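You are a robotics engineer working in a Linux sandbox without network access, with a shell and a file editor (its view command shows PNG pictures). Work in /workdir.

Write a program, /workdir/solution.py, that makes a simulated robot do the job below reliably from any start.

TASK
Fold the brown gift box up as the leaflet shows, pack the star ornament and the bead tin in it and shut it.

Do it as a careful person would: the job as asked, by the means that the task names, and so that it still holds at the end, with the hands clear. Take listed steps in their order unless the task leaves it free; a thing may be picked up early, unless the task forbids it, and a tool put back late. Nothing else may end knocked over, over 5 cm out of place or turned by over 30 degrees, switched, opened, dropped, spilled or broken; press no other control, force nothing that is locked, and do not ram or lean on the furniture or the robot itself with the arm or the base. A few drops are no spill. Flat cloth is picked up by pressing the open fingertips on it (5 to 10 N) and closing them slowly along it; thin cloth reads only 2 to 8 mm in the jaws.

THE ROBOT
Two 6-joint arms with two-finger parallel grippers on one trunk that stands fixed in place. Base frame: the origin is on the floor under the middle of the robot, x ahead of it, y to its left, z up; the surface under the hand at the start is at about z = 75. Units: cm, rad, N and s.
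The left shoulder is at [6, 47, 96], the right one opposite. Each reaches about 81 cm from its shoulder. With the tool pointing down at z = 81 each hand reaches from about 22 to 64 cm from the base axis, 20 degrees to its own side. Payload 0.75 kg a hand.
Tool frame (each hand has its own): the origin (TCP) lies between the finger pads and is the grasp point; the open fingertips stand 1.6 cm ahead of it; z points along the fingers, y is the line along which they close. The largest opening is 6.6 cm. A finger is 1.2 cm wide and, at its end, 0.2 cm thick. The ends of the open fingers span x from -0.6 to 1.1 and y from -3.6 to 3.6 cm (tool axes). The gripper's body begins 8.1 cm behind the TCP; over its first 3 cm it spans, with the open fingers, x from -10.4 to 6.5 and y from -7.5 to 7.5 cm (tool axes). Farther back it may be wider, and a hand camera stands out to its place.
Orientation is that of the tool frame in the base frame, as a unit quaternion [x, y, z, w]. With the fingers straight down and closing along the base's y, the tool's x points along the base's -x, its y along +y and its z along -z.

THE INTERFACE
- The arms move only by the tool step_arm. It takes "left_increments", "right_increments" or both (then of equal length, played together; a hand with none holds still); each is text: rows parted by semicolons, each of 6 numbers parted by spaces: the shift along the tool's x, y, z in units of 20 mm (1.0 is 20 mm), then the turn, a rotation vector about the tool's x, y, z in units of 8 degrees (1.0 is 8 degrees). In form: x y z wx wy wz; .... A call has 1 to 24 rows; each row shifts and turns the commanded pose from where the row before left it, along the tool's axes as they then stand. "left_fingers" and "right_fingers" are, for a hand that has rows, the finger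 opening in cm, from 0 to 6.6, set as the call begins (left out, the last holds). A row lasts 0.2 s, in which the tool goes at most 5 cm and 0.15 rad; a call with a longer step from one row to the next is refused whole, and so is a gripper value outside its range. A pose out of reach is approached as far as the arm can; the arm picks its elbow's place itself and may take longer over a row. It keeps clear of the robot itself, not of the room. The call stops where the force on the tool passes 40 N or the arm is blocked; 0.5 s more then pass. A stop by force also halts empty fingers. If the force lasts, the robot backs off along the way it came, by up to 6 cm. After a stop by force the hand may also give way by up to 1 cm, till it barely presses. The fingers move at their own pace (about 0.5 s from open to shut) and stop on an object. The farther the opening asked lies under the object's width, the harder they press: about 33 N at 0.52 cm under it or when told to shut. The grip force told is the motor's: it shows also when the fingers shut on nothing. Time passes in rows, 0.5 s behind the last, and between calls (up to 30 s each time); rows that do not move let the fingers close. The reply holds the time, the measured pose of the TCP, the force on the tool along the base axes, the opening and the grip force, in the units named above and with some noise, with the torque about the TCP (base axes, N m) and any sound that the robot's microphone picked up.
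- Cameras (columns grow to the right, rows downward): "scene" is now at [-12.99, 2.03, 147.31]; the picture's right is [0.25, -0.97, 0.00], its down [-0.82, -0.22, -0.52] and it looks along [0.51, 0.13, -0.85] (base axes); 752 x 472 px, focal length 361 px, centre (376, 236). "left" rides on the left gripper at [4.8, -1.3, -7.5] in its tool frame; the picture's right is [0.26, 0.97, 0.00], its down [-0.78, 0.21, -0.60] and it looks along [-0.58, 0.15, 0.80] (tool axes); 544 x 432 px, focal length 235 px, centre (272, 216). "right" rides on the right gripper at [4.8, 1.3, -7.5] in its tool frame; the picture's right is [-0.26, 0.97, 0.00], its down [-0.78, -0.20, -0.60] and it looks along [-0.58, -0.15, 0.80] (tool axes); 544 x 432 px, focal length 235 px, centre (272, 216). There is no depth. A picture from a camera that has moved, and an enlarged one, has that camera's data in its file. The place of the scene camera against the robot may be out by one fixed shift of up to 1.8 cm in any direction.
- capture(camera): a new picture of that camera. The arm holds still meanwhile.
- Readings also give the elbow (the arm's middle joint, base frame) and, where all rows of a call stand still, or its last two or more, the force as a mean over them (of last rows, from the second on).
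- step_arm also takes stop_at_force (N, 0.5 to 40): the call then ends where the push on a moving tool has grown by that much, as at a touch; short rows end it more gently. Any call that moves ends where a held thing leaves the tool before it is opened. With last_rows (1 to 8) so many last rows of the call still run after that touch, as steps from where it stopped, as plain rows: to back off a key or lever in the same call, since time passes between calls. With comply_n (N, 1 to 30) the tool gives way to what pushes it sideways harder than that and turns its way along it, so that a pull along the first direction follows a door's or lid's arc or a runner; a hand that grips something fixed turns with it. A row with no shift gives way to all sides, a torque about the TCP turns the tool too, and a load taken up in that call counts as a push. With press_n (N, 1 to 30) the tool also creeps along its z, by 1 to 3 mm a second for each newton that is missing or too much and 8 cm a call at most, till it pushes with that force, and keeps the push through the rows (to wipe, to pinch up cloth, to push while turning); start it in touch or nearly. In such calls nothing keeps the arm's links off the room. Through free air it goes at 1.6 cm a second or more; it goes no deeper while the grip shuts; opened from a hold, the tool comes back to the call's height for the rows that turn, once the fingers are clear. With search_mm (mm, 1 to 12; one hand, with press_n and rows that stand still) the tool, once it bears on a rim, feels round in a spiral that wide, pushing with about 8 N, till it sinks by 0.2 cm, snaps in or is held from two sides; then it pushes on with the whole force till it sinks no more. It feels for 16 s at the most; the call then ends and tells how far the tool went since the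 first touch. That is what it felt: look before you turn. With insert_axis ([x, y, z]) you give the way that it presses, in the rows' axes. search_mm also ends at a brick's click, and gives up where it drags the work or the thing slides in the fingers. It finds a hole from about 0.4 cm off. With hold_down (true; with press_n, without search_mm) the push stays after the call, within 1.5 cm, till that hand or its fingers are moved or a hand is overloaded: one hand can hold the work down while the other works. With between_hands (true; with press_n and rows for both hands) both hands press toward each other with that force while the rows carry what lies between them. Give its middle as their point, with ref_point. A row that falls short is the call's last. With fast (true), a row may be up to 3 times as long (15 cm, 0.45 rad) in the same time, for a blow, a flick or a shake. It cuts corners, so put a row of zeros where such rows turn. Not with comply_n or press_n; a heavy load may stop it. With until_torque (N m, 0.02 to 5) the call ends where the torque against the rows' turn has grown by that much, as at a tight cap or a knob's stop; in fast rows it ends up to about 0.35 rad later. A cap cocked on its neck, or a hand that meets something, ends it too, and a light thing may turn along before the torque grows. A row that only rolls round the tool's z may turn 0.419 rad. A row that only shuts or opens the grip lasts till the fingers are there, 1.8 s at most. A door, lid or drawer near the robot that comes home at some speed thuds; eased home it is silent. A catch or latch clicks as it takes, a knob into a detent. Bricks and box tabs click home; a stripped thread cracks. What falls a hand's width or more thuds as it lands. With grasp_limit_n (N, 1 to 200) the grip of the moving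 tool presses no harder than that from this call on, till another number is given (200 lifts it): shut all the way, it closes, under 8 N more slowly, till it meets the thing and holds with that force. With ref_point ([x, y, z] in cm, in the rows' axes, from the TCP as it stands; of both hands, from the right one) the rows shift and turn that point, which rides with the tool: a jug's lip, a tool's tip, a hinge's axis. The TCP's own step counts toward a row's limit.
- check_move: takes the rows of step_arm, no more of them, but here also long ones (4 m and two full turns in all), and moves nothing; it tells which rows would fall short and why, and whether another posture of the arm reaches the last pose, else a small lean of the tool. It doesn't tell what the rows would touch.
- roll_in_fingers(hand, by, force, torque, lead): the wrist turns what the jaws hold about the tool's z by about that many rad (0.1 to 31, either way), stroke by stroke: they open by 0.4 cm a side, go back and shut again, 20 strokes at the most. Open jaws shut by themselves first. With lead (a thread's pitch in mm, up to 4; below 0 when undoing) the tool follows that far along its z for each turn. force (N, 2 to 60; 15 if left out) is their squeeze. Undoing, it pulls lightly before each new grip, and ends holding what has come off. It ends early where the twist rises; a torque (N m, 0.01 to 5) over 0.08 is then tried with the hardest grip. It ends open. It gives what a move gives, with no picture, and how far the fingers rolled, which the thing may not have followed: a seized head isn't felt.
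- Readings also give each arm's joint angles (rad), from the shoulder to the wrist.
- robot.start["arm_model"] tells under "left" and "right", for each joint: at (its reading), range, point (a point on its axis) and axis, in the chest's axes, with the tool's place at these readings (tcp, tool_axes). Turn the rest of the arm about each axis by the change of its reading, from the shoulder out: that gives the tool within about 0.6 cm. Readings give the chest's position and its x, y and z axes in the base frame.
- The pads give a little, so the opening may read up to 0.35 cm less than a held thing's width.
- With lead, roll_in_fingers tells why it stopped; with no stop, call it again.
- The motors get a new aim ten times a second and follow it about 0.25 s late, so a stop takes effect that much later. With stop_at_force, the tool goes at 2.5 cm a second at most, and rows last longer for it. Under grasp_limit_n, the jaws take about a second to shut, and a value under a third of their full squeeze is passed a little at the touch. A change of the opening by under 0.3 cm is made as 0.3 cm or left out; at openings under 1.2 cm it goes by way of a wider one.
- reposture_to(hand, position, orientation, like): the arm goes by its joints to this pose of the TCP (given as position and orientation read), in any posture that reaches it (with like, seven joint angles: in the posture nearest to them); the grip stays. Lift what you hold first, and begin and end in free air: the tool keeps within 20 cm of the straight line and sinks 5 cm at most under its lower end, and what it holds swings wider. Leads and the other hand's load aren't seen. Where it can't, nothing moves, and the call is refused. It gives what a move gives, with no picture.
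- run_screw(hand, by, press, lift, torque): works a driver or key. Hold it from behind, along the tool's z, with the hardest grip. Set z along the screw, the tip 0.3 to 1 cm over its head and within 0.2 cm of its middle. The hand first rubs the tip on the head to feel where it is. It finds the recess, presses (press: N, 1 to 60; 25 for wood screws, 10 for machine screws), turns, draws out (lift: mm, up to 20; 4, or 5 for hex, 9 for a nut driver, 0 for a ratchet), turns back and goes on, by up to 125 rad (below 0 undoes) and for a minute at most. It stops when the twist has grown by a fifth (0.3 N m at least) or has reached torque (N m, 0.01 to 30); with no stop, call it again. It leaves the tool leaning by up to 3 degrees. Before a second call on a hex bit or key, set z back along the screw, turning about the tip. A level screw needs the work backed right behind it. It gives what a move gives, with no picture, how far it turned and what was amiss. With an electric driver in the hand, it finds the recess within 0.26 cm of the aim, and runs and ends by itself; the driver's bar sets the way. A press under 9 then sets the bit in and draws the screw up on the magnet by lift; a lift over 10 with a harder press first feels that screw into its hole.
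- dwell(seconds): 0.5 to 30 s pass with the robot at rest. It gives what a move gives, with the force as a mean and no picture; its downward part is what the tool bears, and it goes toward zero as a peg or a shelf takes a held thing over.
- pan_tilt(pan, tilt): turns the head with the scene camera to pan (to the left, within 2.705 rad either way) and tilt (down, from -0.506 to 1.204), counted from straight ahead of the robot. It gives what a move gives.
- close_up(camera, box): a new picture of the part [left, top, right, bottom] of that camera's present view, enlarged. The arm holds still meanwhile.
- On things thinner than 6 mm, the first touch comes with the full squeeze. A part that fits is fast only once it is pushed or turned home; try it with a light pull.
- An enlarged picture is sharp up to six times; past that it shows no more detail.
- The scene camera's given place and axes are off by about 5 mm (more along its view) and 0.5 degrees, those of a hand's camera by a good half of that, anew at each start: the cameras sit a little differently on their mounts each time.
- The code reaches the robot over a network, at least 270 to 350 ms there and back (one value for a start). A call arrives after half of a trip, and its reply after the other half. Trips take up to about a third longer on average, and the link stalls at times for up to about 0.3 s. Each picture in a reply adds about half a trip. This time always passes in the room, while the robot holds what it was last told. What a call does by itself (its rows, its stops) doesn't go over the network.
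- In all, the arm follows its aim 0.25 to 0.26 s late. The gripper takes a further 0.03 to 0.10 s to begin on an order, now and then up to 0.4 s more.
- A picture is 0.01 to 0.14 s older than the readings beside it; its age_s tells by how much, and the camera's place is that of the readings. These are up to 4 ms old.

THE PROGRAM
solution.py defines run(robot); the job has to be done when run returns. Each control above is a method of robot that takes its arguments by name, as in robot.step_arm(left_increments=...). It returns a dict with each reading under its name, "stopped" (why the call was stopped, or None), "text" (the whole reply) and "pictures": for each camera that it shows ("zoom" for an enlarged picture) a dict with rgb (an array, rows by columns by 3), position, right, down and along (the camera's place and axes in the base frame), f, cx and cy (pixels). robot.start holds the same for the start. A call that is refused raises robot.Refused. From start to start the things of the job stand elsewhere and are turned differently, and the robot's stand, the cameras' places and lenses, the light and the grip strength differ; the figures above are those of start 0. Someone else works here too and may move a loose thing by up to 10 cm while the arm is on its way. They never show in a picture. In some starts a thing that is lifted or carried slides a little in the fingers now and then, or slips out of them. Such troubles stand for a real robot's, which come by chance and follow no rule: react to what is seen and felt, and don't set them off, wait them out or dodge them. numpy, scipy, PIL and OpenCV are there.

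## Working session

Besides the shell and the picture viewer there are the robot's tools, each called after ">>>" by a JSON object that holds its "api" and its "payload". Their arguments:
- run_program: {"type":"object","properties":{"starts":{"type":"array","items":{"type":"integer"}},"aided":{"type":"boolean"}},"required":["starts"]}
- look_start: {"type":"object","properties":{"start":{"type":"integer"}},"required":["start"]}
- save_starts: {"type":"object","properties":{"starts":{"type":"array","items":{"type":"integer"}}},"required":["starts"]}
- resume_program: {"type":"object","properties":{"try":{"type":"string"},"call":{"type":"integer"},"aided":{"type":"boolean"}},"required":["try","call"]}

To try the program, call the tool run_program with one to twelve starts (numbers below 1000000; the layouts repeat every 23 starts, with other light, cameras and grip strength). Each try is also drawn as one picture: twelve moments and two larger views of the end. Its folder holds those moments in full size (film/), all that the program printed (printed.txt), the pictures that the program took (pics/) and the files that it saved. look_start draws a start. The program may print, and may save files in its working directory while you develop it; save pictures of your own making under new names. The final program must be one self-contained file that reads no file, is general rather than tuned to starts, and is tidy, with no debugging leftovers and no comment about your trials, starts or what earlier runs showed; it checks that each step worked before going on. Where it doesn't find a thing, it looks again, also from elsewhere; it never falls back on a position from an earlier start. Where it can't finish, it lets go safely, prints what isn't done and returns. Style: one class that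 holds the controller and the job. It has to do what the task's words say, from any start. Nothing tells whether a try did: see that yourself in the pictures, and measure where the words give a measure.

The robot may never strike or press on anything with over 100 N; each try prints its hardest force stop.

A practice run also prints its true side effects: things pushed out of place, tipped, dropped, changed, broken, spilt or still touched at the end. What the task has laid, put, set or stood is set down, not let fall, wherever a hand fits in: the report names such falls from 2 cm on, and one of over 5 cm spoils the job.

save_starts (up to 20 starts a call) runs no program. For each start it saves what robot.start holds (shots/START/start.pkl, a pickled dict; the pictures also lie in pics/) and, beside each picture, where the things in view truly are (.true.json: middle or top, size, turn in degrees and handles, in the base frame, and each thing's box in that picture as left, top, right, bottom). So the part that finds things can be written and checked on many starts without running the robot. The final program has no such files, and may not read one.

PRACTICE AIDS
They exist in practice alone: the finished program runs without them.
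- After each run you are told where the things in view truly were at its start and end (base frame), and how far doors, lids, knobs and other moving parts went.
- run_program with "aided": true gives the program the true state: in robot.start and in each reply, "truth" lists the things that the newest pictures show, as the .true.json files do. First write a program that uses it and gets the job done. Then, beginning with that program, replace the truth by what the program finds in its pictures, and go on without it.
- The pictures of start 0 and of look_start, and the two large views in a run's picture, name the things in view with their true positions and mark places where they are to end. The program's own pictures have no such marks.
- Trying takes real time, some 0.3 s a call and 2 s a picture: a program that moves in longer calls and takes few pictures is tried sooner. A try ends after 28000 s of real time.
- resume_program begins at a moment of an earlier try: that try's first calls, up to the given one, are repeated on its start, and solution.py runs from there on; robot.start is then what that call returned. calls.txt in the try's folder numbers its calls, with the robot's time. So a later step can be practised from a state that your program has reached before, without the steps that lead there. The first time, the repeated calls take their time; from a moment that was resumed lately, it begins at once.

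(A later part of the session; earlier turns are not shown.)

```bash
cd /workdir; cat src/c_control.py src/e_planner.py
```

```text
# ---------------------------------------------------------------------------- the program

# The estimate holds the box's place, its creases, and the errors of each camera and of the arm that bears it.
PLACE, ANGLES = slice(0, 3), slice(3, 17)
ERRORS = {'left': slice(17, 29), 'right': slice(29, 41), 'scene': slice(41, 47)}
ARM_DOUBT = (.35, .35, .3, .008, .008, .008, .012, .01, .01, .04, .03, .03)
ARM_DRIFT = (.05,) * 3 + (.001,) * 9
SCENE_DOUBT = (1.2,) * 3 + (.01,) * 3
LEAST_MATCH, LENIENCY = .25, 4.5
MOVE_COST = 2


class GiftBoxJob:
    """The controller of both arms, the eyes, the planner and the steps of the job.

    A step that goes wrong raises RuntimeError; the hands then let go, the box is looked at and the step is tried anew.
    """

    def __init__(self, robot):
        self.robot, self.reply = robot, robot.start
        self.state = np.zeros(47)
        self.spread = np.diag(np.r_[5, 5, 10, [.3] * 14, ARM_DOUBT, ARM_DOUBT, SCENE_DOUBT] ** 2)
        self.unsure = {}
        self.arms = {hand: Record(command=self.reading(hand), aim=self.joints(hand), trend=np.zeros(6), bias=np.zeros(6),
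                                  load=np.zeros(3), flip=0., gripping=False, holding=False, mount=None)
                     for hand in HANDS}
        self.engaged, self.clicks = [], 0
        self.head = self.mat = self.places = None
        self.bounds, self.clutter, self.obstacles = [], [], []
        self.things, self.set_down = {}, set()
        self.stages, self.chosen = job_stages(), None

    # ------------------------------------------------------------------------ the estimate

    def box(self):
        return lying(self.state[PLACE], MAT_HEIGHT)

    def shape(self):
        return dict(zip(NAMES[1:], self.state[ANGLES]))

    def angle(self, *names):
        return sum(self.shape()[name] for name in names)

    def doubt(self, index, deviation):
        index = np.arange(len(self.state))[index]
        self.spread[index, index] += np.square(deviation)

    def expect(self, angles):
        """Note where creases should come to rest; the next look checks them over their whole range."""
        for name, angle in angles.items():
            self.unsure.setdefault(name, self.angle(name))
            self.state[ANGLES][NAMES.index(name) - 1] = angle

    # ------------------------------------------------------------------------ the arms

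    def reading(self, hand):
        pose = shift(*self.reply[f'{hand}_position'])
        pose[:3, :3] = Rotation.from_quat(self.reply[f'{hand}_orientation']).as_matrix()
        return pose

    def joints(self, hand):
        return backward(hand, self.reading(hand))[0]

    def opening(self, hand):
        return self.reply[f'{hand}_opening']

    def tool(self, hand, joints):
        """Where the tool truly is at these joint readings."""
        error = self.state[ERRORS[hand]]
        return shift(*error[:3]) @ forward(hand, joints + error[6:])[-1]

    def solve(self, hand, tool):
        error = self.state[ERRORS[hand]]
        joints, slack = backward(hand, shift(*-error[:3]) @ tool)
        return joints - error[6:], slack

    def attainable(self, hand, tool):
        joints, slack = self.solve(hand, tool)
        return slack > .25 and joint_margin(joints) > .01

    def tool_for(self, hand, tip):
        return self.box() @ tip @ rz(self.arms[hand].flip) @ TIP_TO_TOOL

    def tip(self, hand, measured=False):
        """The tip frame that a hand aims at, or has got to."""
        tool = self.tool(hand, self.joints(hand) if measured else self.arms[hand].aim)
        return inverse(self.box()) @ tool @ inverse(rz(self.arms[hand].flip) @ TIP_TO_TOOL)

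    def interpolate(self, hand, steps, pace, swing):
        """Joint angles and forces, row by row, for steps that are tip frames or pairs of one and a force."""
        arm = self.arms[hand]
        rows, pose, load = [(arm.aim, arm.load)], self.tool(hand, arm.aim), arm.load
        for step in steps:
            tip, force = step if isinstance(step, tuple) else (step, np.zeros(3))
            goal, force = self.tool_for(hand, tip), self.box()[:3, :3] @ force
            count = max(np.linalg.norm(goal[:3, 3] - pose[:3, 3]) / pace, np.linalg.norm(force - load) / 6,
                        np.degrees(np.linalg.norm(rotation_between(pose, goal))) / swing, 1)
            for part in np.linspace(0, 1, int(np.ceil(count - .05)) + 1)[1:]:
                between = blend(pose, goal, part)
                joints = self.solve(hand, between)[0]
                if not self.attainable(hand, between) or np.abs(joints - rows[-1][0]).max() > 1:
                    raise RuntimeError(f'the {hand} arm cannot reach that far')
                rows.append((joints, load + part * (force - load)))
            pose, load = goal, force
        return rows[1:]

    def compensate(self, hand, joints, force):
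        """The pose to command so that the soft, sticking joints reach their aim and bear the force."""
        arm = self.arms[hand]
        change = joints - arm.aim
        arm.aim, arm.load, arm.trend = joints, force, np.clip(arm.trend + change / .002, -1, 1)
        points, axes = joint_axes(hand, joints)
        place = forward(hand, joints)[-1][:3, 3]
        give = np.cross(axes, place - points) @ force / JOINT_STIFFNESS
        friction = np.array([4, .25 * np.hypot(*(place - SHOULDER[hand])[:2]), 7.5, 3, 2, 6]) * 1e-3
        held = np.clip(np.abs(give) / friction, 0, 1) * (np.abs(change) < .002)
        return forward(hand, joints - arm.bias + give + friction * arm.trend * (1 - held))[-1]

    def call(self, control, **arguments):
        try:
            reply = getattr(self.robot, control)(**arguments)
        except self.robot.Refused as refusal:
            raise RuntimeError(f'{control} was refused: {refusal}') from None
        self.reply = {**self.reply, **reply}
        self.clicks += reply['text'].count('click')
        return reply

    def pause(self, seconds):
        self.call('dwell', seconds=seconds)

    def forget_command(self, hand):
        arm = self.arms[hand]
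        arm.command, arm.aim, arm.trend, arm.load = self.reading(hand), self.joints(hand), np.zeros(6), np.zeros(3)

    def send(self, commands, jaws, **options):
        """Play the commanded poses of one or both hands together; card that is only pushed may slide off the fingers."""
        last, rows = {hand: self.arms[hand].command for hand in commands}, []
        for index in range(max(map(len, commands.values()))):
            goals = {hand: poses[min(index, len(poses) - 1)] for hand, poses in commands.items()}
            count = 1 + int(max(max(np.linalg.norm((goals[hand] - last[hand])[:3, 3]) / 4.9,
                                    np.linalg.norm(rotation_between(last[hand], goals[hand])) / .147) for hand in goals))
            rows += [{hand: blend(last[hand], goals[hand], (k + 1) / count) for hand in goals} for k in range(count)]
            last = goals
        options.update({f'{hand}_fingers': float(np.clip(width, 0, WIDE)) for hand, width in jaws.items() if width is not None})
        for first in range(0, len(rows), 24):
            for hand in commands:
                poses = [row[hand] for row in rows[first:first + 24]]
                options[f'{hand}_increments'] = increments([self.arms[hand].command] + poses)
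                self.arms[hand].command = poses[-1]
            reply = self.call('step_arm', **options)
            slip = re.search(r'row (\d+) \((\w+) hand\): the held thing left', reply['stopped'] or '')
            if slip and not self.arms[slip[2]].holding:
                rest = {hand: [self.arms[hand].command] for hand in HANDS}
                rest.update({hand: [row[hand] for row in rows[first + int(slip[1]) - 1:]] for hand in commands})
                for hand in HANDS:
                    self.arms[hand].command = self.reading(hand)
                return self.send(rest, jaws)
            halted = [hand for hand in HANDS if reply['stopped'] or f'{hand} hand out of reach' in reply['text']]
            for hand in halted:
                self.forget_command(hand)
            if halted:
                raise RuntimeError(reply['stopped'] or 'a move fell short')

    def play(self, rows, jaws, free=False, **options):
        before = {hand: self.arms[hand].aim for hand in rows}
        self.send({hand: [self.compensate(hand, *row) for row in rows[hand]] for hand in rows}, jaws, **options)
        for hand in rows if free else ():
            arm = self.arms[hand]
            miss = np.clip(self.joints(hand) - arm.aim, -.02, .02) * (np.abs(arm.aim - before[hand]) > .01)
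            arm.bias = np.clip(arm.bias + .4 * miss, -.04, .04)

    def go(self, hand, *steps, jaws=None, pace=3., swing=6.5, wait=0, **options):
        """Move one hand; `free` tells that it ends in free air, where its steady miss can be learnt."""
        rows = self.interpolate(hand, steps, pace, swing)
        self.play({hand: rows + rows[-1:] * wait}, {hand: jaws}, **options)

    def go_together(self, paths, pace=3., swing=6.5):
        self.play({hand: self.interpolate(hand, steps, pace, swing) for hand, steps in paths.items()}, {})

    def settle(self, hand, *steps, jaws=None):
        """Move through free air and take out what miss is left."""
        arm = self.arms[hand]
        self.go(hand, *steps, jaws=jaws, free=True)
        self.engaged += [hand] * (hand not in self.engaged)
        for _ in range(3):
            if np.linalg.norm((self.tip(hand, True) - self.tip(hand))[:3, 3]) < .15:
                break
            miss, bias = self.joints(hand) - arm.aim, arm.bias
            arm.trend = np.where(np.abs(miss) > .002, -np.sign(miss), arm.trend)
            arm.bias = bias + .8 * miss
            self.go(hand, steps[-1])
            arm.bias = bias + .3 * miss

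    def grip(self, hand, jaws, rows=3, force=200):
        self.send({hand: [self.arms[hand].command] * rows}, {hand: jaws}, grasp_limit_n=force)

    def seize(self, hand, least=.1, most=.6, force=200):
        """Shut the jaws and make sure that what they hold is as thick as it should be."""
        self.arms[hand].gripping = True
        self.grip(hand, 0, 3 if force > 30 else 8, force)
        if not least < self.opening(hand) < most:
            raise RuntimeError(f'the {hand} jaws hold {self.opening(hand):.1f} cm')
        self.arms[hand].holding = True

    def elbow_room(self, hand, tools, opening):
        """How much nearer to the other arm a hand in these poses might come."""
        other = HANDS[1 - HANDS.index(hand)]
        centres, radii = arm_balls(hand, tools, opening)
        others, other_radii = arm_balls(other, self.tool(other, self.arms[other].aim), self.opening(other))
        gaps = cdist(centres.reshape(-1, 3), others).reshape(centres.shape[:-1] + (-1,)) - other_radii - radii[:, None]
        return gaps.min((-1, -2)) - ARM_GUARD

    def withdraw(self, hand, distance=4.5):
        """Let go and back out along the fingers, as far as there is room."""
        arm = self.arms[hand]
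        if hand not in self.engaged:
            return
        tip, jaws = self.tip(hand), max(2.5, self.opening(hand) + 1.6) if arm.gripping else None
        exits = [pose for pose in [back_off(tip, distance * part) for part in (1, .75, .5)] + [above(tip, 2)]
                 if self.attainable(hand, self.tool_for(hand, pose))]
        arm.gripping = arm.holding = False
        self.engaged.remove(hand)
        if exits:
            tools = self.tool_for(hand, np.array(exits))
            room = np.minimum(self.elbow_room(hand, tools, jaws or 0), clearance(*arm_balls(hand, tools, jaws or 0), self.bounds))
            self.go(hand, *[tip] * (2 if jaws else 1), exits[np.minimum(room, .5).argmax()], jaws=jaws, free=True)
        else:
            self.grip(hand, jaws)

    def travel(self, hand, goal, jaws=None):
        """Take the tool to a pose by the shortest of some joint-space routes that keeps clear of everything."""
        self.withdraw(hand)
        if not self.attainable(hand, goal):
            raise RuntimeError(f'the {hand} arm cannot reach that far')
        arm = self.arms[hand]

        def escapes(pose):
            home = unit(SHOULDER[hand][:2] - pose[:2, 3])
            poses = [shift(*home * back, up) @ pose for up, back in ((0, 0), (3, 0), (3, 4), (7, 2), (8, 9), (14, 6), (20, 14))]
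            return [self.solve(hand, pose)[0] for pose in poses if self.attainable(hand, pose)]

        end = self.solve(hand, goal)[0]
        starts, ends = escapes(self.tool(hand, arm.aim)) or [arm.aim], escapes(goal)
        routes = np.array([(arm.aim, a, middle, b, end) for a in starts for b in ends
                           for middle in ((a + b) / 2, self.solve(hand, PARKED[hand])[0])])
        samples = np.concatenate([np.linspace(routes[:, k], routes[:, k + 1], count, axis=1)[:, 1:]
                                  for k, count in enumerate((4, 9, 9, 4))], 1)
        tools, opening = self.tool(hand, samples), max(self.opening(hand), jaws or 0)
        between = self.elbow_room(hand, tools, opening)
        solids = [TABLE] + self.obstacles + panel_blocks(self.shape(), self.box())
        solids += panel_blocks({**self.shape(), **self.unsure}, self.box(), np.array(NAMES)[~carried_by(self.unsure)])
        gap = np.minimum(between, clearance(*arm_balls(hand, tools, opening), solids))
        length = np.linalg.norm(np.diff(routes, axis=1), axis=-1).sum(-1)
        for best in np.argsort(length + .1 * (np.maximum(0, 3 - gap) ** 2).sum(-1) + 5 * np.maximum(0, 1 - gap.min(-1)))[:12]:
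            if between[best].min() > 2 or self.allowed(hand, samples[best, 2:]):
                break
        else:
            raise RuntimeError(f'the {hand} arm has the other in its way')
        rows = [joints for a, b in zip(routes[best], routes[best, 1:])
                for joints in np.linspace(a, b, int(np.ceil(np.linalg.norm((b - a) * (1.5, 1.5, 1.2, 1, 1, 1)) / .125 - .01)) + 1)[1:]]
        self.play({hand: [(joints, np.zeros(3)) for joints in rows or [end]]}, {hand: jaws}, free=True)

    def allowed(self, hand, path):
        """Whether the robot's own guard lets a hand pass through these joint angles."""
        arm = self.arms[hand]
        rows = increments([arm.command, *forward(hand, path - arm.bias)[-1]])
        try:
            return 'other arm' not in self.robot.check_move(**{f'{hand}_increments': rows})['text']
        except self.robot.Refused:
            return False

    def parked(self, hand):
        return np.linalg.norm((self.tool(hand, self.arms[hand].aim) - PARKED[hand])[:3, 3]) < 4

    def park(self, hand):
        if not self.parked(hand):
            self.travel(hand, PARKED[hand])

    # ------------------------------------------------------------------------ the planner

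    def strain(self, hand, places, task, obstacles=None):
        """What each way of doing a task costs a hand, with the box at each of the places."""
        balls, costs = hand_balls(task.opening), []
        for some in np.array_split(places, task.tools.size * len(places) // 500000 + 1):
            tools = lying(some, MAT_HEIGHT)[:, None, None] @ task.tools
            joints, slack = self.solve(hand, tools)
            cost = (task.costs + shortfall(joint_margin(joints).min(-1) - .03, .25) + shortfall(slack.min(-1) - task.slack, 2.5)
                    + .1 * np.abs(joints[..., 5]).max(-1) + BARRED * (np.abs(np.diff(joints, axis=-2)) > 3.3).any((-1, -2)))
            viable = cost < BARRED
            centres = apply(tools[viable], balls[:, :3])
            off_mat = ((centres[..., -2:, 0] < self.mat[0, 0] + 1) & (centres[..., -2:, 2] < MAT_HEIGHT + 1.3)).any((-1, -2))
            cost[viable] += shortfall(clearance(centres, balls[:, 3], obstacles or self.obstacles).min(-1) + .2, 1.5) + BARRED * off_mat
            costs.append(cost)
        return np.vstack(costs)

    def crowding(self, places, shape):
        """What it costs that the box comes near each of the other things, and that its base leaves the mat."""
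        rim = apply(lying(places, MAT_HEIGHT), rim_points(shape)[::2])
        return np.array([shortfall(clearance(rim, 0, [obstacle]) - .3, 1.2) for obstacle in self.obstacles]
                        + [shortfall(rim[..., PIECES.panel[::2] == 0, 0].min(-1) - self.mat[0, 0] + 3.5, 3.5)])

    def passage(self):
        """What it costs to slide the box to each of the places, coming nearer to things than it is already."""
        here = self.state[PLACE]
        costs = np.array([self.crowding(places, self.shape()) for places in np.linspace(here, self.places, 10)])
        return (costs.max(0) - costs[0]).sum(0) + np.linalg.norm((self.places - here) / (20, 20, 60), axis=1)

    def weigh(self, key, places):
        """The cost of a stage for each place of the box, leading hand and way, and the other hand's best ways."""
        first, *others = self.stages[key].tasks
        costs = np.stack([self.strain(hand, places, first) for hand in HANDS], 1)
        partners = np.zeros((len(others),) + costs.shape, np.int16)
        middle = lying(places.mean(0), MAT_HEIGHT)
        for lead, (hand, other) in enumerate((HANDS, HANDS[::-1])):
            for number, task in enumerate(others):
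                helping = self.strain(other, places, task)
                mine, theirs = (part.min(0) < part.min() + 6 for part in (costs[:, lead], helping))
                clash = shortfall(arm_gaps(arm_balls(hand, middle @ first.tools[mine, -number:], first.opening),
                                           arm_balls(other, middle @ task.tools[theirs], task.opening)) - ARM_GUARD, 3.5)
                costs[:, lead, ~mine] += BARRED
                for row, offers in enumerate(helping[:, theirs]):
                    costs[row, lead, mine] += (clash + offers).min(1)
                    partners[number, row, lead, mine] = np.flatnonzero(theirs)[(clash + offers).argmin(1)]
        return costs, partners

    def plan(self):
        """Work out, from the last stage backward, what each place of the box is worth for the rest of the job."""
        (near, right), (_, left) = self.mat
        places = grid(np.arange(near + 6, near + 23, 2), np.arange(max(right + 15, -28), min(left - 15, 28), 1.5),
                      180 * round(self.state[2] / 180) + np.arange(-37.5, 55, 7.5))
        crowding = [self.crowding(places, stage.shape).sum(0) for stage in self.stages.values()]
        self.places = places[np.min(crowding, 0) < BARRED]
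        later = np.zeros(len(self.places))
        for key, stage in reversed(self.stages.items()):
            self.tabulate(key)
            stage.later, worth = later, stage.table.min((1, 2)) * (not stage.spare) + later
            later = np.minimum(worth - worth.min(), MOVE_COST)

    def tabulate(self, key):
        stage = self.stages[key]
        crowding = self.crowding(self.places, stage.shape).sum(0)
        stage.table = np.full((len(self.places), 2, len(stage.tasks[0].costs)), 3. * BARRED)
        stage.table[crowding < BARRED] = self.weigh(key, self.places[crowding < BARRED])[0]
        stage.table += crowding[:, None, None]

    def disfavour(self, key, places):
        """Ways that are like one that has failed cost more, and so does its hand near the place where it failed."""
        stage = self.stages[key]
        costs, values = np.zeros((len(places),) + stage.table.shape[1:]), stage.tasks[0].values
        for place, (lead, option) in stage.failures:
            costs[:, lead] += np.exp(-(((places - place) / (4, 4, 12)) ** 2).sum(1))[:, None] + (values == values[option]).mean(1)
        return costs

    def choose(self, key, extra=0., held=None):
        """The hands and ways for a stage with the box where it is, and their cost."""
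        stage, here = self.stages[key], self.state[None, PLACE]
        costs, partners = self.weigh(key, here)
        costs = (costs + extra + self.disfavour(key, here))[0]
        lead, option = held.index if held else np.unravel_index(costs.argmin(), costs.shape)
        ways = [way_of(stage.tasks[0], lead, option)]
        ways += [way_of(task, 1 - lead, partner[0, lead, option]) for task, partner in zip(stage.tasks[1:], partners)]
        return ways, costs[lead, option]

    def begin(self, key, extra=0.):
        """Move the box first if that pays, then share the stage's tasks out between the hands."""
        stage = self.stages[key]
        worth = (stage.table + extra + self.disfavour(key, self.places)).min((1, 2)) + stage.later
        for price in (MOVE_COST, 3 * MOVE_COST, BARRED, None):
            ways, cost = self.choose(key, extra)
            nearest = np.linalg.norm((self.places - self.state[PLACE]) / (1, 1, 4), axis=1).argmin()
            if price is None or not self.move_box(worth, cost + stage.later[nearest] - price):
                break
        self.chosen = stage, (self.state[PLACE].copy(), ways[0].index)
        return ways

    def move_box(self, worth, bid):
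        """Take the box by a standing wall to a better place, if there is one that is worth less than the bid."""
        walls = ['front'] if self.locked() else [name for name in ('right side', 'left side') if self.angle(name) > 62]
        if worth.min() >= bid or not walls:
            return False
        self.survey()
        total, offers = worth + self.passage(), []
        for name in walls:
            grips = holding_front() if name == 'front' else carrying(name, self.angle(name))
            for lead, hand in enumerate(HANDS):
                effort = np.maximum(self.strain(hand, self.places, grips), self.strain(hand, self.state[None, PLACE], grips))
                costs = (total[:, None] + effort / 3 + BARRED * (effort > BARRED)).min(0)
                offers.append((costs.min(), name, way_of(grips, lead, costs.argmin())))
        cost, name, way = min(offers, key=lambda offer: offer[0])
        if cost >= bid + 1:
            return False
        if name == 'front':
            self.hold_front(way)
        else:
            self.take(way, lambda: side_grip(name, way, self.angle(name)))
        self.haul(way.hand, worth)
        self.review()
        return True

    def haul(self, hand, worth, lift=.3):
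        """Slide the box, held by a wall, to the best of the places that this grip can take it to."""
        tip, here = self.tip(hand), self.state[PLACE].copy()
        tool = tip @ rz(self.arms[hand].flip) @ TIP_TO_TOOL
        grip = Record(tools=np.array([[tool, back_off(tool, 4)]]), costs=0, opening=1, slack=.5)
        effort = self.strain(hand, self.places, grip)[:, 0]
        swing = np.abs(self.solve(hand, lying(self.places, MAT_HEIGHT) @ tool)[0] - self.arms[hand].aim).max(1)
        there = self.places[np.argmin(worth + self.passage() + effort / 3 + BARRED * ((effort > BARRED) | (swing > 2.5)))]
        path = inverse(self.box()) @ lying(np.linspace(here, there, 4), MAT_HEIGHT) @ tip
        try:
            self.go(hand, *above(path, lift), path[-1], pace=1.5, swing=4)
        finally:
            moved = inverse(self.box()) @ self.tool(hand, self.arms[hand].aim) @ inverse(tool)
            self.state[PLACE] = np.r_[place_of(self.box() @ moved)[:2], here[2] + place_of(moved)[2]]
```

```bash
cd /workdir; cat src/d_vision.py; cat devrun.py
```

```text
    # ------------------------------------------------------------------------ the eyes

    def camera_pose(self, view):
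        error = self.state[ERRORS[view.camera]]
        askew = twist((0, 0, 0), error[3:6])
        if view.camera == 'scene':
            return shift(*error[:3]) @ view.pose @ askew
        mount = self.arms[view.camera].mount
        return self.tool(view.camera, view.joints) @ inverse(TIP_TO_TOOL) @ askew @ TIP_TO_TOOL @ mount

    def pixels(self, view, points):
        return project(view, inverse(self.camera_pose(view)), points)

    def snap(self, camera, around=None):
        """Take a picture; that of the scene camera is enlarged around the given points, else around the box."""
        if camera == 'scene':
            rims = np.vstack([rim_points(self.shape()), rim_points({**self.shape(), **self.unsure})])
            seen = self.pixels(self.head, apply(self.box(), rims) if around is None else around)
            low, high = seen.min(0) - 14, seen.max(0) + 14
            corners = np.r_[np.maximum(low, 0), np.minimum(high, self.head.size)]
            picture = self.call('close_up', camera=camera, box=[int(value) for value in corners])['pictures']['zoom']
        else:
            picture = self.call('capture', camera=camera)['pictures'][camera]
        view = develop(camera, picture)
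        if camera != 'scene':
            view.joints = self.joints(camera)
            if self.arms[camera].mount is None:
                self.arms[camera].mount = camera_mount(view)
        return view

    def evidence(self, view):
        """+1 for card on the mat, -1 for bare mat, 0 for what tells nothing."""
        if self.mat is None:
            return view.card - view.green
        camera, (width, height) = self.camera_pose(view), view.size
        rays = np.c_[(grid(range(0, height, 4), range(0, width, 4))[:, ::-1] + 1.5 - view.centre) / view.focus,
                     np.ones(-(-width // 4) * -(-height // 4))] @ camera[:3, :3].T
        ground = camera[:3, 3] + rays * ((camera[2, 3] - MAT_HEIGHT) / np.maximum(-rays[:, 2], 1e-3))[:, None]
        free = ((ground[:, :2] > self.mat[0] + 1) & (ground[:, :2] < self.mat[1] - 1)).all(1)
        free &= clearance(ground[:, None], 1., self.clutter) > 0
        free = cv2.resize(free.reshape(-1, -(-width // 4)).astype(np.float32), (width, height))
        return view.card * free - view.green

    def search(self, view, image, points, weights, place, height, spans, steps):
        """The place (x, y, yaw) near a guess where weighted points collect the most from an image, and that sum."""
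        camera = inverse(self.camera_pose(view))
        scale = view.focus / max(5., np.linalg.norm(apply(camera, [(*place[:2], height)])))
        for step in steps:
            soft = np.pad(cv2.GaussianBlur(image, (0, 0), max(.5, .4 * step[0] * scale)), 1)
            offsets = grid(*(np.arange(-round(span / size), round(span / size) + 1) * size
                             for span, size in zip(spans, (step[0], *step))))
            scores = []
            for part in np.array_split(offsets, len(offsets) // 2000 + 1):
                seen = project(view, camera @ lying(place + part, height), points)
                column, row = np.moveaxis(np.clip(np.rint(seen), -1, view.size).astype(int) + 1, -1, 0)
                scores.append(soft[row, column] @ weights)
            scores = np.concatenate(scores)
            best = np.argmax(scores - .002 * np.linalg.norm(offsets / (1, 1, 5), axis=1) / step[0] ** .5)
            place, spans = place + offsets[best], (step[0], step[0], min(spans[2], step[1]))
        return place, scores[best]

    def sight_box(self, view, spans):
        """Find the box roughly by its silhouette and pull the estimate toward it; tells how well it matched."""
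        shape, camera = self.shape(), self.camera_pose(view)
        eye, bare = (inverse(self.box()) @ camera)[:3, 3], ~carried_by(self.unsure)[PIECES.panel]
        for state in (shape, {**shape, **self.unsure}):
            bare &= np.isinf(first_hit(panel_frames(state), eye, rim_points(shape, -.5), -1))
        points = np.vstack([rim_points(shape, inset)[bare] for inset in (.5, -.5)])
        steps = [step for step in ((1.6, 6), (.6, 2), (.25, .8)) if step[0] < spans[0] / 2]
        place, score = self.search(view, self.evidence(view), points, np.repeat((1, -1), bare.sum()) / len(points),
                                   self.state[PLACE].copy(), MAT_HEIGHT, spans, steps)
        if view.camera == 'scene':
            self.state[PLACE] = place
            return score
        rays, prior = apply(inverse(camera) @ lying(place, MAT_HEIGHT), points), (self.state.copy(), inverse(self.spread))
        inside = (np.abs(project(view, np.eye(4), rays) / view.size - .5) < .5).all(1)
        for _ in range(3):
            camera, model = self.camera_pose(view), apply(self.box(), points[inside])
            ways = [unit(np.cross(rays[inside] @ camera[:3, :3].T, camera[:3, axis])) for axis in (0, 1)]
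            self.update([(self.sensitivity(view, model, across, 0), ((camera[:3, 3] - model) * across).sum(1), np.ones(len(model)))
                         for across in ways], *prior)
        return score

    def sensitivity(self, view, points, across, panels):
        """How far points of the box seem to move along `across` for each number of the estimate."""
        def about(pivots, axes):
            return np.einsum('ni,nki->nk', across, np.cross(axes, points[:, None] - pivots))

        frames, camera = self.box() @ panel_frames(self.shape()), self.camera_pose(view)
        rates = np.zeros((len(points), len(self.state)))
        rates[:, PLACE] = np.c_[across[:, :2], np.radians(about(frames[0, :3, 3], [(0, 0, 1)]))]
        rates[:, ANGLES] = np.radians(about(frames[1:, :3, 3], frames[1:, :3, 0])) * CARRIES[panels, 1:]
        if view.camera == 'scene':
            rates[:, ERRORS['scene']] = -np.c_[across, about(camera[:3, 3], camera[:3, :3].T)]
        else:
            error = self.state[ERRORS[view.camera]]
            tips = self.tool(view.camera, view.joints) @ inverse(TIP_TO_TOOL)
            pivots, axes = joint_axes(view.camera, view.joints + error[6:])
            rates[:, ERRORS[view.camera]] = -np.c_[across, about(tips[:3, 3], tips[:3, :3].T), about(pivots + error[:3], axes)]
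        return rates

    def update(self, rows, prior, information):
        """One Gauss-Newton step on rows of (sensitivity, offset, weight); gives the new information matrix."""
        rates, offsets, weights = (np.concatenate(part) for part in zip(*rows))
        total = information + rates.T @ (rates * weights[:, None])
        self.state += np.linalg.solve(total, rates.T @ (weights * offsets) + information @ (prior - self.state))
        return total

    def edges(self, view, shape, panels, reach):
        """Look for the visible outline pieces of some panels within about `reach` of where they should be."""
        camera, frames = self.camera_pose(view), self.box() @ panel_frames(shape)
        eye, chosen = camera[:3, 3], np.flatnonzero(panels[PIECES.panel])
        frame = frames[PIECES.panel[chosen]]
        along, outward, points = (np.einsum('nij,nj->ni', frame[:, :3, :3], part[chosen])
                                  for part in (PIECES.along, PIECES.outward, PIECES.centre))
        points = points + frame[:, :3, 3]
        across = unit(np.cross(along, points - eye))
        across *= np.sign((across * outward).sum(1))[:, None]
        slant = (frame[:, :3, 2] * across).sum(1)
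        points = points + frame[:, :3, 2] * np.sign(slant)[:, None] * CARD / 2
        cut_face = CARD * np.abs(slant) * (((eye - points) * outward).sum(1) > 0)
        depth = first_hit(frames, eye, points + .06 * across, PIECES.panel[chosen])
        distance, bare = (points - eye) @ camera[:3, 2], np.isinf(depth)
        inside = (np.abs(project(view, inverse(camera), points) / view.size - .5) < .485).all(1)
        keep = inside & (distance > 3) & (depth > -.25) & (bare | ~PIECES.crease[chosen])
        chosen, points, along, across, cut_face, distance, bare = (
            part[keep] for part in (chosen, points, along, across, cut_face, distance, bare))
        step = np.maximum(.06, distance / view.focus)[:, None]
        count = int(np.clip(2.2 * reach / .06, 3, 30)) + 7
        offsets = np.arange(-count, count + 1) * step
        lines = points[:, None] + along[:, None] * (PIECES.size[chosen, None] * np.linspace(-.4, .4, 6))[..., None]
        seen = project(view, inverse(camera), lines[:, None] + (offsets[..., None] * across[:, None])[:, :, None])
        score = edge_scores(view, seen, bare, np.rint(cut_face[:, None] / step).astype(int))
        peak = (score[:, 1:-1] >= score[:, :-2]) & (score[:, 1:-1] > score[:, 2:])
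        gated = score[:, 1:-1] * peak * np.exp(-.5 * (offsets[:, 1:-1] / np.maximum(reach, 1.2 * step)) ** 2)
        rows, best = np.arange(len(score)), gated.argmax(1) + 1
        before, at, after = (score[rows, best + k] for k in (-1, 0, 1))
        offset = offsets[rows, best] + step[:, 0] * np.clip(.5 * (before - after) / np.minimum(before - 2 * at + after, -1e-6), -.5, .5)
        return Record(panel=PIECES.panel[chosen], size=PIECES.size[chosen], points=points, across=across, offset=offset,
                      strength=np.minimum(gated.max(1, initial=0), 1), pixel=distance / view.focus,
                      open=sample(view.open, seen[:, count]).mean(1) > .9)

    def fit(self, views, panels, reaches):
        """Refine the whole estimate on the edges of some panels; gives the new information matrix."""
        prior, information = self.state.copy(), inverse(self.spread)
        for reach in reaches:
            rows = []
            for view in views:
                found = self.edges(view, self.shape(), panels, reach)
                weight = found.size * (found.strength > .2) * found.strength / (.15 ** 2 + (1.5 * found.pixel) ** 2)
                weight /= 1 + (found.offset / (reach / 2.5 + found.pixel / 2)) ** 2
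                rows.append((self.sensitivity(view, found.points, found.across, found.panel), found.offset, weight))
            total = self.update(rows, prior, information)
        return total

    def coverage(self, view, shape, evidence):
        """The evidence for card inside the box's outline, in square cm."""
        corners = np.vstack([apply(self.box() @ panel_frames(shape) @ shift(z=z), np.pad(OUTLINES, ((0, 0), (0, 0), (0, 1))))
                             for z in (-CARD / 2, CARD / 2)])
        camera = inverse(self.camera_pose(view))
        mask = np.zeros(evidence.shape, np.uint8)
        for outline in apply(camera, corners):
            outline = clip_near(outline)
            if len(outline):
                cv2.fillPoly(mask, [np.rint(8 * project(view, np.eye(4), outline)).astype(np.int32)], 1, shift=3)
        distance = np.linalg.norm(apply(camera, self.box()[None, :3, 3]))
        return cv2.sumElems(evidence * mask)[0] * (distance / view.focus) ** 2

    def scan(self, views):
        """Try the unsure creases at all their angles, from how they should be and from how they were; keep the best."""
        names, expected = [name for name in NAMES if name in self.unsure], self.shape()
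        evidence = [self.evidence(view) for view in views]

        def support(creases, shape):
            panels = carried_by(creases)
            total = -sum(min(abs(shape[name] - expected[name]), 20) for name in names) / 10
            for view, image in zip(views, evidence):
                found = self.edges(view, shape, panels, .12)
                total += (found.size * found.open * (found.strength - .3)).sum() + .5 * self.coverage(view, shape, image)
            return total

        def improve(shape):
            for name in [name for name in names if name != 'top'] * min(len(names), 2):
                trials = [{**shape, name: angle} for angle in np.r_[np.arange(-12, 97, 2.5), shape[name] + np.arange(-5, 6)]]
                child = {'back': 'lid', 'lid': 'flap', 'front': 'inner'}.get(name)
                if child in names:
                    trials += [{**trial, child: shape[child] + shape[name] - trial[name]} for trial in trials[::2]]
                shape = max(trials, key=partial(support, [name]))
            return shape

        starts = [expected, {**expected, **self.unsure}][:len(names)]
        self.state[ANGLES] = list(max(map(improve, starts), key=partial(support, names)).values())

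    def refit(self, views, searching=False):
        """Bring the estimate up to date from pictures taken while the box lay still; a search settles the unsure creases."""
        self.doubt(PLACE, (.25, .25, 1) if self.engaged else (1, 1, 3))
        self.doubt(ANGLES, [12. if name in self.unsure and name != 'top' else 1.5 for name in NAMES[1:]])
        for name in ('top', 'inner') if self.locked() else ():
            index = ANGLES.start + NAMES.index(name) - 1
            self.spread[index] = self.spread[:, index] = 0
            self.state[index], self.spread[index, index] = 90, .1
        for view in views:
            self.doubt(ERRORS[view.camera], 0 if view.camera == 'scene' else ARM_DRIFT)
        if searching and self.unsure:
            self.fit(views, ~carried_by(self.unsure), (1.2, .8, .5, .3, .2))
            self.scan(views)
            self.unsure = {}
        self.spread = inverse(self.fit(views, np.ones(len(NAMES), bool), (.5, .35, .25, .18, .14, .14)))

    def locate(self):
        """Look for the box all over the mat, turning the head till it is seen."""
        for pan, tilt in ((-.15, .95), (-.45, .9), (.2, .9), (0, .7)):
            self.call('pan_tilt', pan=pan, tilt=tilt)
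            self.state[PLACE] = 0
            if self.survey():
                self.state[PLACE] = (*self.mat.mean(0), 0)
                if self.sight_box(self.head, (*np.ptp(self.mat, axis=0) / 2 - 5, 180)) > LEAST_MATCH:
                    return
        raise RuntimeError('the box is not to be seen')

    def look_down(self):
        """A picture from the head in which the box has been sighted, and whether the box lay where it was thought to."""
        stayed = True
        for _ in range(3):
            before, view = self.state[PLACE].copy(), self.snap('scene')
            if self.sight_box(view, (13, 13, 30)) < LEAST_MATCH:
                self.clear_away()
                self.locate()
            elif np.abs((self.state[PLACE] - before) / (1.5, 1.5, 5)).max() < 1:
                break
            stayed = False
        return view, stayed

    def survey(self):
        """Find the mat and what else lies on it; whatever is beyond its sides counts as occupied."""
        self.head = view = develop('scene', self.call('capture', camera='scene')['pictures']['scene'])
        xs, ys = np.arange(18, 90, .5), np.arange(-75, 55, .5)
        seen = self.pixels(view, grid(xs, ys, [MAT_HEIGHT])).reshape(len(xs), len(ys), 2)
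        green = cv2.morphologyEx((sample(view.green, seen) > .5).astype(np.uint8), cv2.MORPH_CLOSE, np.ones((3, 3)))
        _, labels, stats, _ = cv2.connectedComponentsWithStats(green)
        rows, columns = np.nonzero(green.astype(bool) & (stats[labels, cv2.CC_STAT_AREA] > 200))
        if not len(rows):
            return False
        self.mat = np.percentile(np.c_[xs[rows], ys[columns]], (.3, 99.7), axis=0)
        (near, right), (far, left) = self.mat
        self.clutter = []
        if self.state[PLACE].any():
            ground = grid(xs, ys, [MAT_HEIGHT])
            rays = unit(ground - self.camera_pose(view)[:3, 3])
            box = clearance((ground[:, None] - rays[:, None] * np.arange(0, 26, 1.5)[:, None]), 1.1,
                            panel_blocks(self.shape(), self.box())) < 0
            other = ((ground[:, :2] > self.mat[0] + .7) & (ground[:, :2] < (min(far, 62), left - .7))).all(1) & ~box
            other = other.reshape(green.shape) & ~green.astype(bool)
            other = cv2.morphologyEx(other.astype(np.uint8), cv2.MORPH_OPEN, np.ones((5, 5)))
            for contour in cv2.findContours(other, cv2.RETR_EXTERNAL, cv2.CHAIN_APPROX_SIMPLE)[0]:
                centre, size, yaw = cv2.minAreaRect(np.c_[xs[contour[:, 0, 1]], ys[contour[:, 0, 0]]].astype(np.float32))
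                half = np.array(size) / 2 + .3
                self.clutter.append(block((*-half, -1), (*half, 2.4), shift(*centre, MAT_HEIGHT) @ rz(yaw)))
        self.bounds = [block((-99, -199, 0), (19, 199, 84.5)), block((far - 1, -199, 0), (199, 199, 140)),
                       block((30, -199, 0), (199, right - 2, 85)), block((0, left + 1, 0), (199, 199, 81))]
        self.obstacles = self.bounds + [(frame, low - .5, high + .5) for frame, low, high in self.clutter]
        return True

    def find_thing(self, name, view, guess, spans):
        """Where the star or the tin is seen, with the height that it stands at, or None."""
        thing = THINGS[name]

        def match(look):
            place, height, reach = np.array(guess, float), MAT_HEIGHT + BOARD_HEIGHT, (*spans, thing.twist)
            for steps in ([(.7, 12), (.2, 4)], [(.2, 3), (.07, 1)]):
                place, score = self.search(view, getattr(view, thing.colour), *look, place, height, reach, steps)
                height, reach = self.floor(place), (.8, .8, min(thing.twist, 6))
            return Record(place=place, height=height, score=score)

        found = max(map(match, thing.looks), key=lambda found: found.score)
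        return found if found.score > .45 else None

    def floor(self, place):
        """The height of what lies under a place: the base of the box, the board or the mat."""
        point = np.array([(*place[:2], MAT_HEIGHT)])
        if np.abs(apply(inverse(self.box()), point)[0, :2]).max() < 7.6:
            return MAT_HEIGHT + CARD
        boards = [part for part in self.clutter if part[2][:2].max() > 6.5]
        return MAT_HEIGHT + BOARD_HEIGHT * (clearance(point, 0, boards) < 0)
"""Development wrapper: logs, checkpoints, and (aided) repairs the estimate from the truth."""
import sys,os,pickle,time,copy,traceback; sys.path.insert(0,'/workdir')
from final import *
np.set_printoptions(precision=1,suppress=True,linewidth=220)
TN={'front':'front wall','top':'wall top','inner':'inner wall','back':'back wall','flap':'lid flap','right wing':'right lid wing','left wing':'left lid wing'}
SHORT=dict(zip(NAMES,'base front top inner back lid flap Rs Rf Rb Rw Ls Lf Lb Lw'.split()))
def parse(truths):
    T={}
    for t in truths:
        for k in t or (): T[k['name']]=k
    ang={n:T['brown gift box '+TN.get(n,n)]['now'] for n in NAMES[1:] if 'brown gift box '+TN.get(n,n) in T}
    b=T.get('brown gift box'); place=None
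    if b: place=np.array([*b['centre'][:2],b['yaw']%360-180])
    return Record(angles=ang,place=place,tilt=b and b.get('tilt'),things={n:T[n] for n in THINGS if n in T},raw=T)
class Dev(GiftBoxJob):
    REPAIR=True; STOP=None; DETAIL=(); LOUD=False
    def __init__(s,robot):
        super().__init__(robot); s.calls=0; s.nfit=0; s.t0=time.time(); s.known={}; s.step=''; s.last_truth=robot.start.get('truth')
    def say(s,*a,quiet=False):
        for f in [open('log.txt','a')]+[sys.stdout]*(not quiet and s.LOUD): print('[%d %.0fs]'%(s.calls,s.reply['time_s']),*a,flush=True,file=f)
    def hands(s): return ' '.join('%s op %.2f/%.0f r%.1f tip %s miss %s F %s'%(h[0],s.opening(h),s.reply[h+'_grasp_force'],np.degrees(np.arcsin(s.tip(h,True)[2,1])),np.array2string(s.tip(h,True)[:3,3],precision=2),(s.tip(h,True)-s.tip(h))[:3,3],np.round(s.box()[:3,:3].T@s.reply[h+'_ft_force']).astype(int)) for h in s.engaged)
    def attempt(s,aim,action,*a):
        def f():
            try: action(*a)
            except RuntimeError as e: s.say('TROUBLE',aim,e,'@',[l.name for l in traceback.extract_tb(e.__traceback__)][2:],quiet=True); raise
        return super().attempt(aim,f)
    def call(s,control,**a):
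        s.calls+=1; r=super().call(control,**a)
        if r.get('pictures'): s.last_pic=next(iter(r['pictures'].values())); s.last_truth=r.get('truth')
        extra=[l for l in r['text'].split('\n') if l and not l.startswith(('time_s','left_','right_','chest','head pan','left joints','right joints','stops so far'))]
        if extra and control in('step_arm','dwell'): s.say('TEXT',' | '.join(extra)[:110])
        return r
    def snap(s,camera,around=None):
        v=super().snap(camera,around); v.raw=s.last_pic; v.truth=s.last_truth; return v
    def allowed(s,*a):
        s.calls+=1; ok=super().allowed(*a)
        if not ok: s.say('route refused')
        return ok
    def pause(s,seconds):
        super().pause(seconds); s.peek('held')
    def peek(s,tag,force=False):
        if not(force or any(d in s.step for d in s.DETAIL)): return
        h=s.engaged[-1] if s.engaged else 'left'; v=s.snap(h); T=parse([v.truth]); s.npeek=getattr(s,'npeek',0)+1
        cv2.imwrite('p%03d.png'%s.npeek,v.raw['rgb'][...,::-1])
        s.say('peek',s.npeek,tag,T.place,T.tilt,' '.join('%s=%.0f'%(SHORT[n],a) for n,a in T.angles.items() if abs(a-s.known.get(n,0))>1.5),'|',s.hands(),quiet=True)
        s.known.update({n:a for n,a in T.angles.items() if abs(a-s.known.get(n,0))>1.5})
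    def send(s,*a,**o):
        super().send(*a,**o)
        if s.engaged and not s.free:
            if any(d+'!' in s.DETAIL for d in s.step.split()): s.peek('go',True)
            else: s.say('  move',s.hands(),quiet=True)
    free=False
    def play(s,rows,jaws,free=False,**o):
        s.free=free
        try: super().play(rows,jaws,free,**o)
        finally: s.free=False
    def settle(s,*a,**k):
        d,s.DETAIL=s.DETAIL,()
        try: super().settle(*a,**k)
        finally: s.DETAIL=d
    def refit(s,views,searching=False):
        released=searching
        s.nfit+=1; T=parse([v.truth for v in sorted(views,key=lambda v:v.camera)])
        rec=dict(state=s.state.copy(),spread=s.spread.copy(),unsure=dict(s.unsure),mat=s.mat,clutter=s.clutter,mount={h:s.arms[h].mount for h in HANDS},engaged=list(s.engaged),
                 views=[dict(camera=v.camera,joints=getattr(v,'joints',None),truth=v.truth,pic={k:(cv2.imencode('.png',x)[1] if k=='rgb' else x) for k,x in v.raw.items()}) for v in views],step=s.step,known=dict(s.known),released=released)
        t=time.time(); super().refit(views,released); t=time.time()-t; note=''
        if T.place is not None or T.angles:
            s.known.update(T.angles); err={n:s.angle(n)-x for n,x in T.angles.items()}; perr=s.state[PLACE]-T.place if T.place is not None else np.zeros(3)
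            bad={n:e for n,e in err.items() if abs(e)>2.5 and n!='top' and not(n=='inner' and abs(e+err.get('top',0))<3)}
            note='true %s perr %s %s | '%(T.place,perr,'TILT%s'%T.tilt if T.tilt else '')+' '.join('%s=%.0f(%+.0f)'%(SHORT[n],T.angles[n],err[n]) for n in T.angles if n in rec['unsure'] or n in bad)
            if s.REPAIR and released and (max(map(abs,bad.values()),default=0)>5 or np.abs(perr/(.7,.7,2)).max()>1):
                note+=' REPAIRED'; s.state,s.spread=rec['state'].copy(),rec['spread'].copy()
                if T.place is not None: s.state[PLACE]=T.place
                s.state[ANGLES]=[s.known.get(n,s.angle(n)) for n in NAMES[1:]]
                s.spread[:17]=0; s.spread[:,:17]=0; s.doubt(slice(0,17),[.05]*3+[.3]*14)
                s.spread=inverse(s.fit(views,np.ones(len(NAMES),bool),(.8,.5,.35,.25,.18,.14)))
        else: note='est %s '%s.state[PLACE]+' '.join('%s=%.0f'%(SHORT[n],s.angle(n)) for n in NAMES if n in rec['unsure'])
        rec['after']=s.state.copy(); pickle.dump(rec,open('fit%03d.pkl'%s.nfit,'wb'))
        s.say('fit',s.nfit,''.join(v.camera[0] for v in views),'%.0fs'%t,note)
    def begin(s,key,extra=0.):
        ways=super().begin(key,extra); s.step=' '.join(key)
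        s.say('BEGIN',s.step,s.state[PLACE],'cost %.1f'%s.choose(key,extra)[1],[' '.join('%s'%v if k=='hand' else '%g'%v for k,v in vars(w).items() if k!='index') for w in ways]); return ways
    def bear_on(s,way,*a):
        s.say('bear',' '.join('%s'%v for k,v in vars(way).items() if k!='index')); super().bear_on(way,*a)
    def pick_up(s,name,way):
        s.say('pick',' '.join('%s'%v for k,v in vars(way).items() if k!='index')); return super().pick_up(name,way)
    def haul(s,hand,*a):
        p=s.state[PLACE].copy(); super().haul(hand,*a); s.say('haul',hand,p,'->',s.state[PLACE])
    def find_thing(s,name,view,*a):
        f=super().find_thing(name,view,*a); T=parse([view.truth]).things.get(name); s.nthing=getattr(s,'nthing',0)+1
        cv2.imwrite('t%02d.png'%s.nthing,view.raw['rgb'][...,::-1])
        s.say('thing',s.nthing,name,view.camera,f and (f.place,f.height,round(float(f.score),2)),T and (T['centre'],T['yaw'],T['tilt'])); return f
    def checkpoint(s):
        st={k:v for k,v in s.__dict__.items() if k not in('robot','stages','reply','last_pic','head','places')}
        st['head']=Record(camera='scene',pose=s.head.pose,focus=s.head.focus,centre=s.head.centre,size=s.head.size)
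        st['reply']={k:v for k,v in s.reply.items() if k!='pictures'}; st['goal']=s.goal_index
        pickle.dump(st,open('ck%d.pkl'%s.calls,'wb'))
    def insist(s,goal,lack,step,tries):
        s.goal_index=[g[0] for g in s.goals()].index(goal)
        if s.goal_index<getattr(s,'first_goal',0): return True
        if s.STOP and s.STOP in goal: return False
        def logged():
            s.checkpoint(); s.say('GOAL',goal,'lack %.0f'%lack(),'real %.0f'%(time.time()-s.t0)); step()
        return super().insist(goal,lack,logged,min(tries,getattr(s,'TRIES',99)))
    def look_round(s):
        if not getattr(s,'resume',None): return super().look_round()
        st=pickle.load(open(s.resume,'rb')); s.first_goal=st.pop('goal'); st.pop('t0'); [st.pop(k,None) for k in list(st) if k.isupper() or k in('resume','first_goal')]; s.__dict__.update(st); s.unsure={}
        for a in s.arms.values(): a.__dict__.setdefault('holding',False)
        s.plan()
def launch(robot,**o):
    d=Dev(robot); d.__dict__.update(o)
    try: d.run()
    except Exception: traceback.print_exc(file=sys.stdout)
    d.LOUD=True; d.say('END real %.0f'%(time.time()-d.t0))
```

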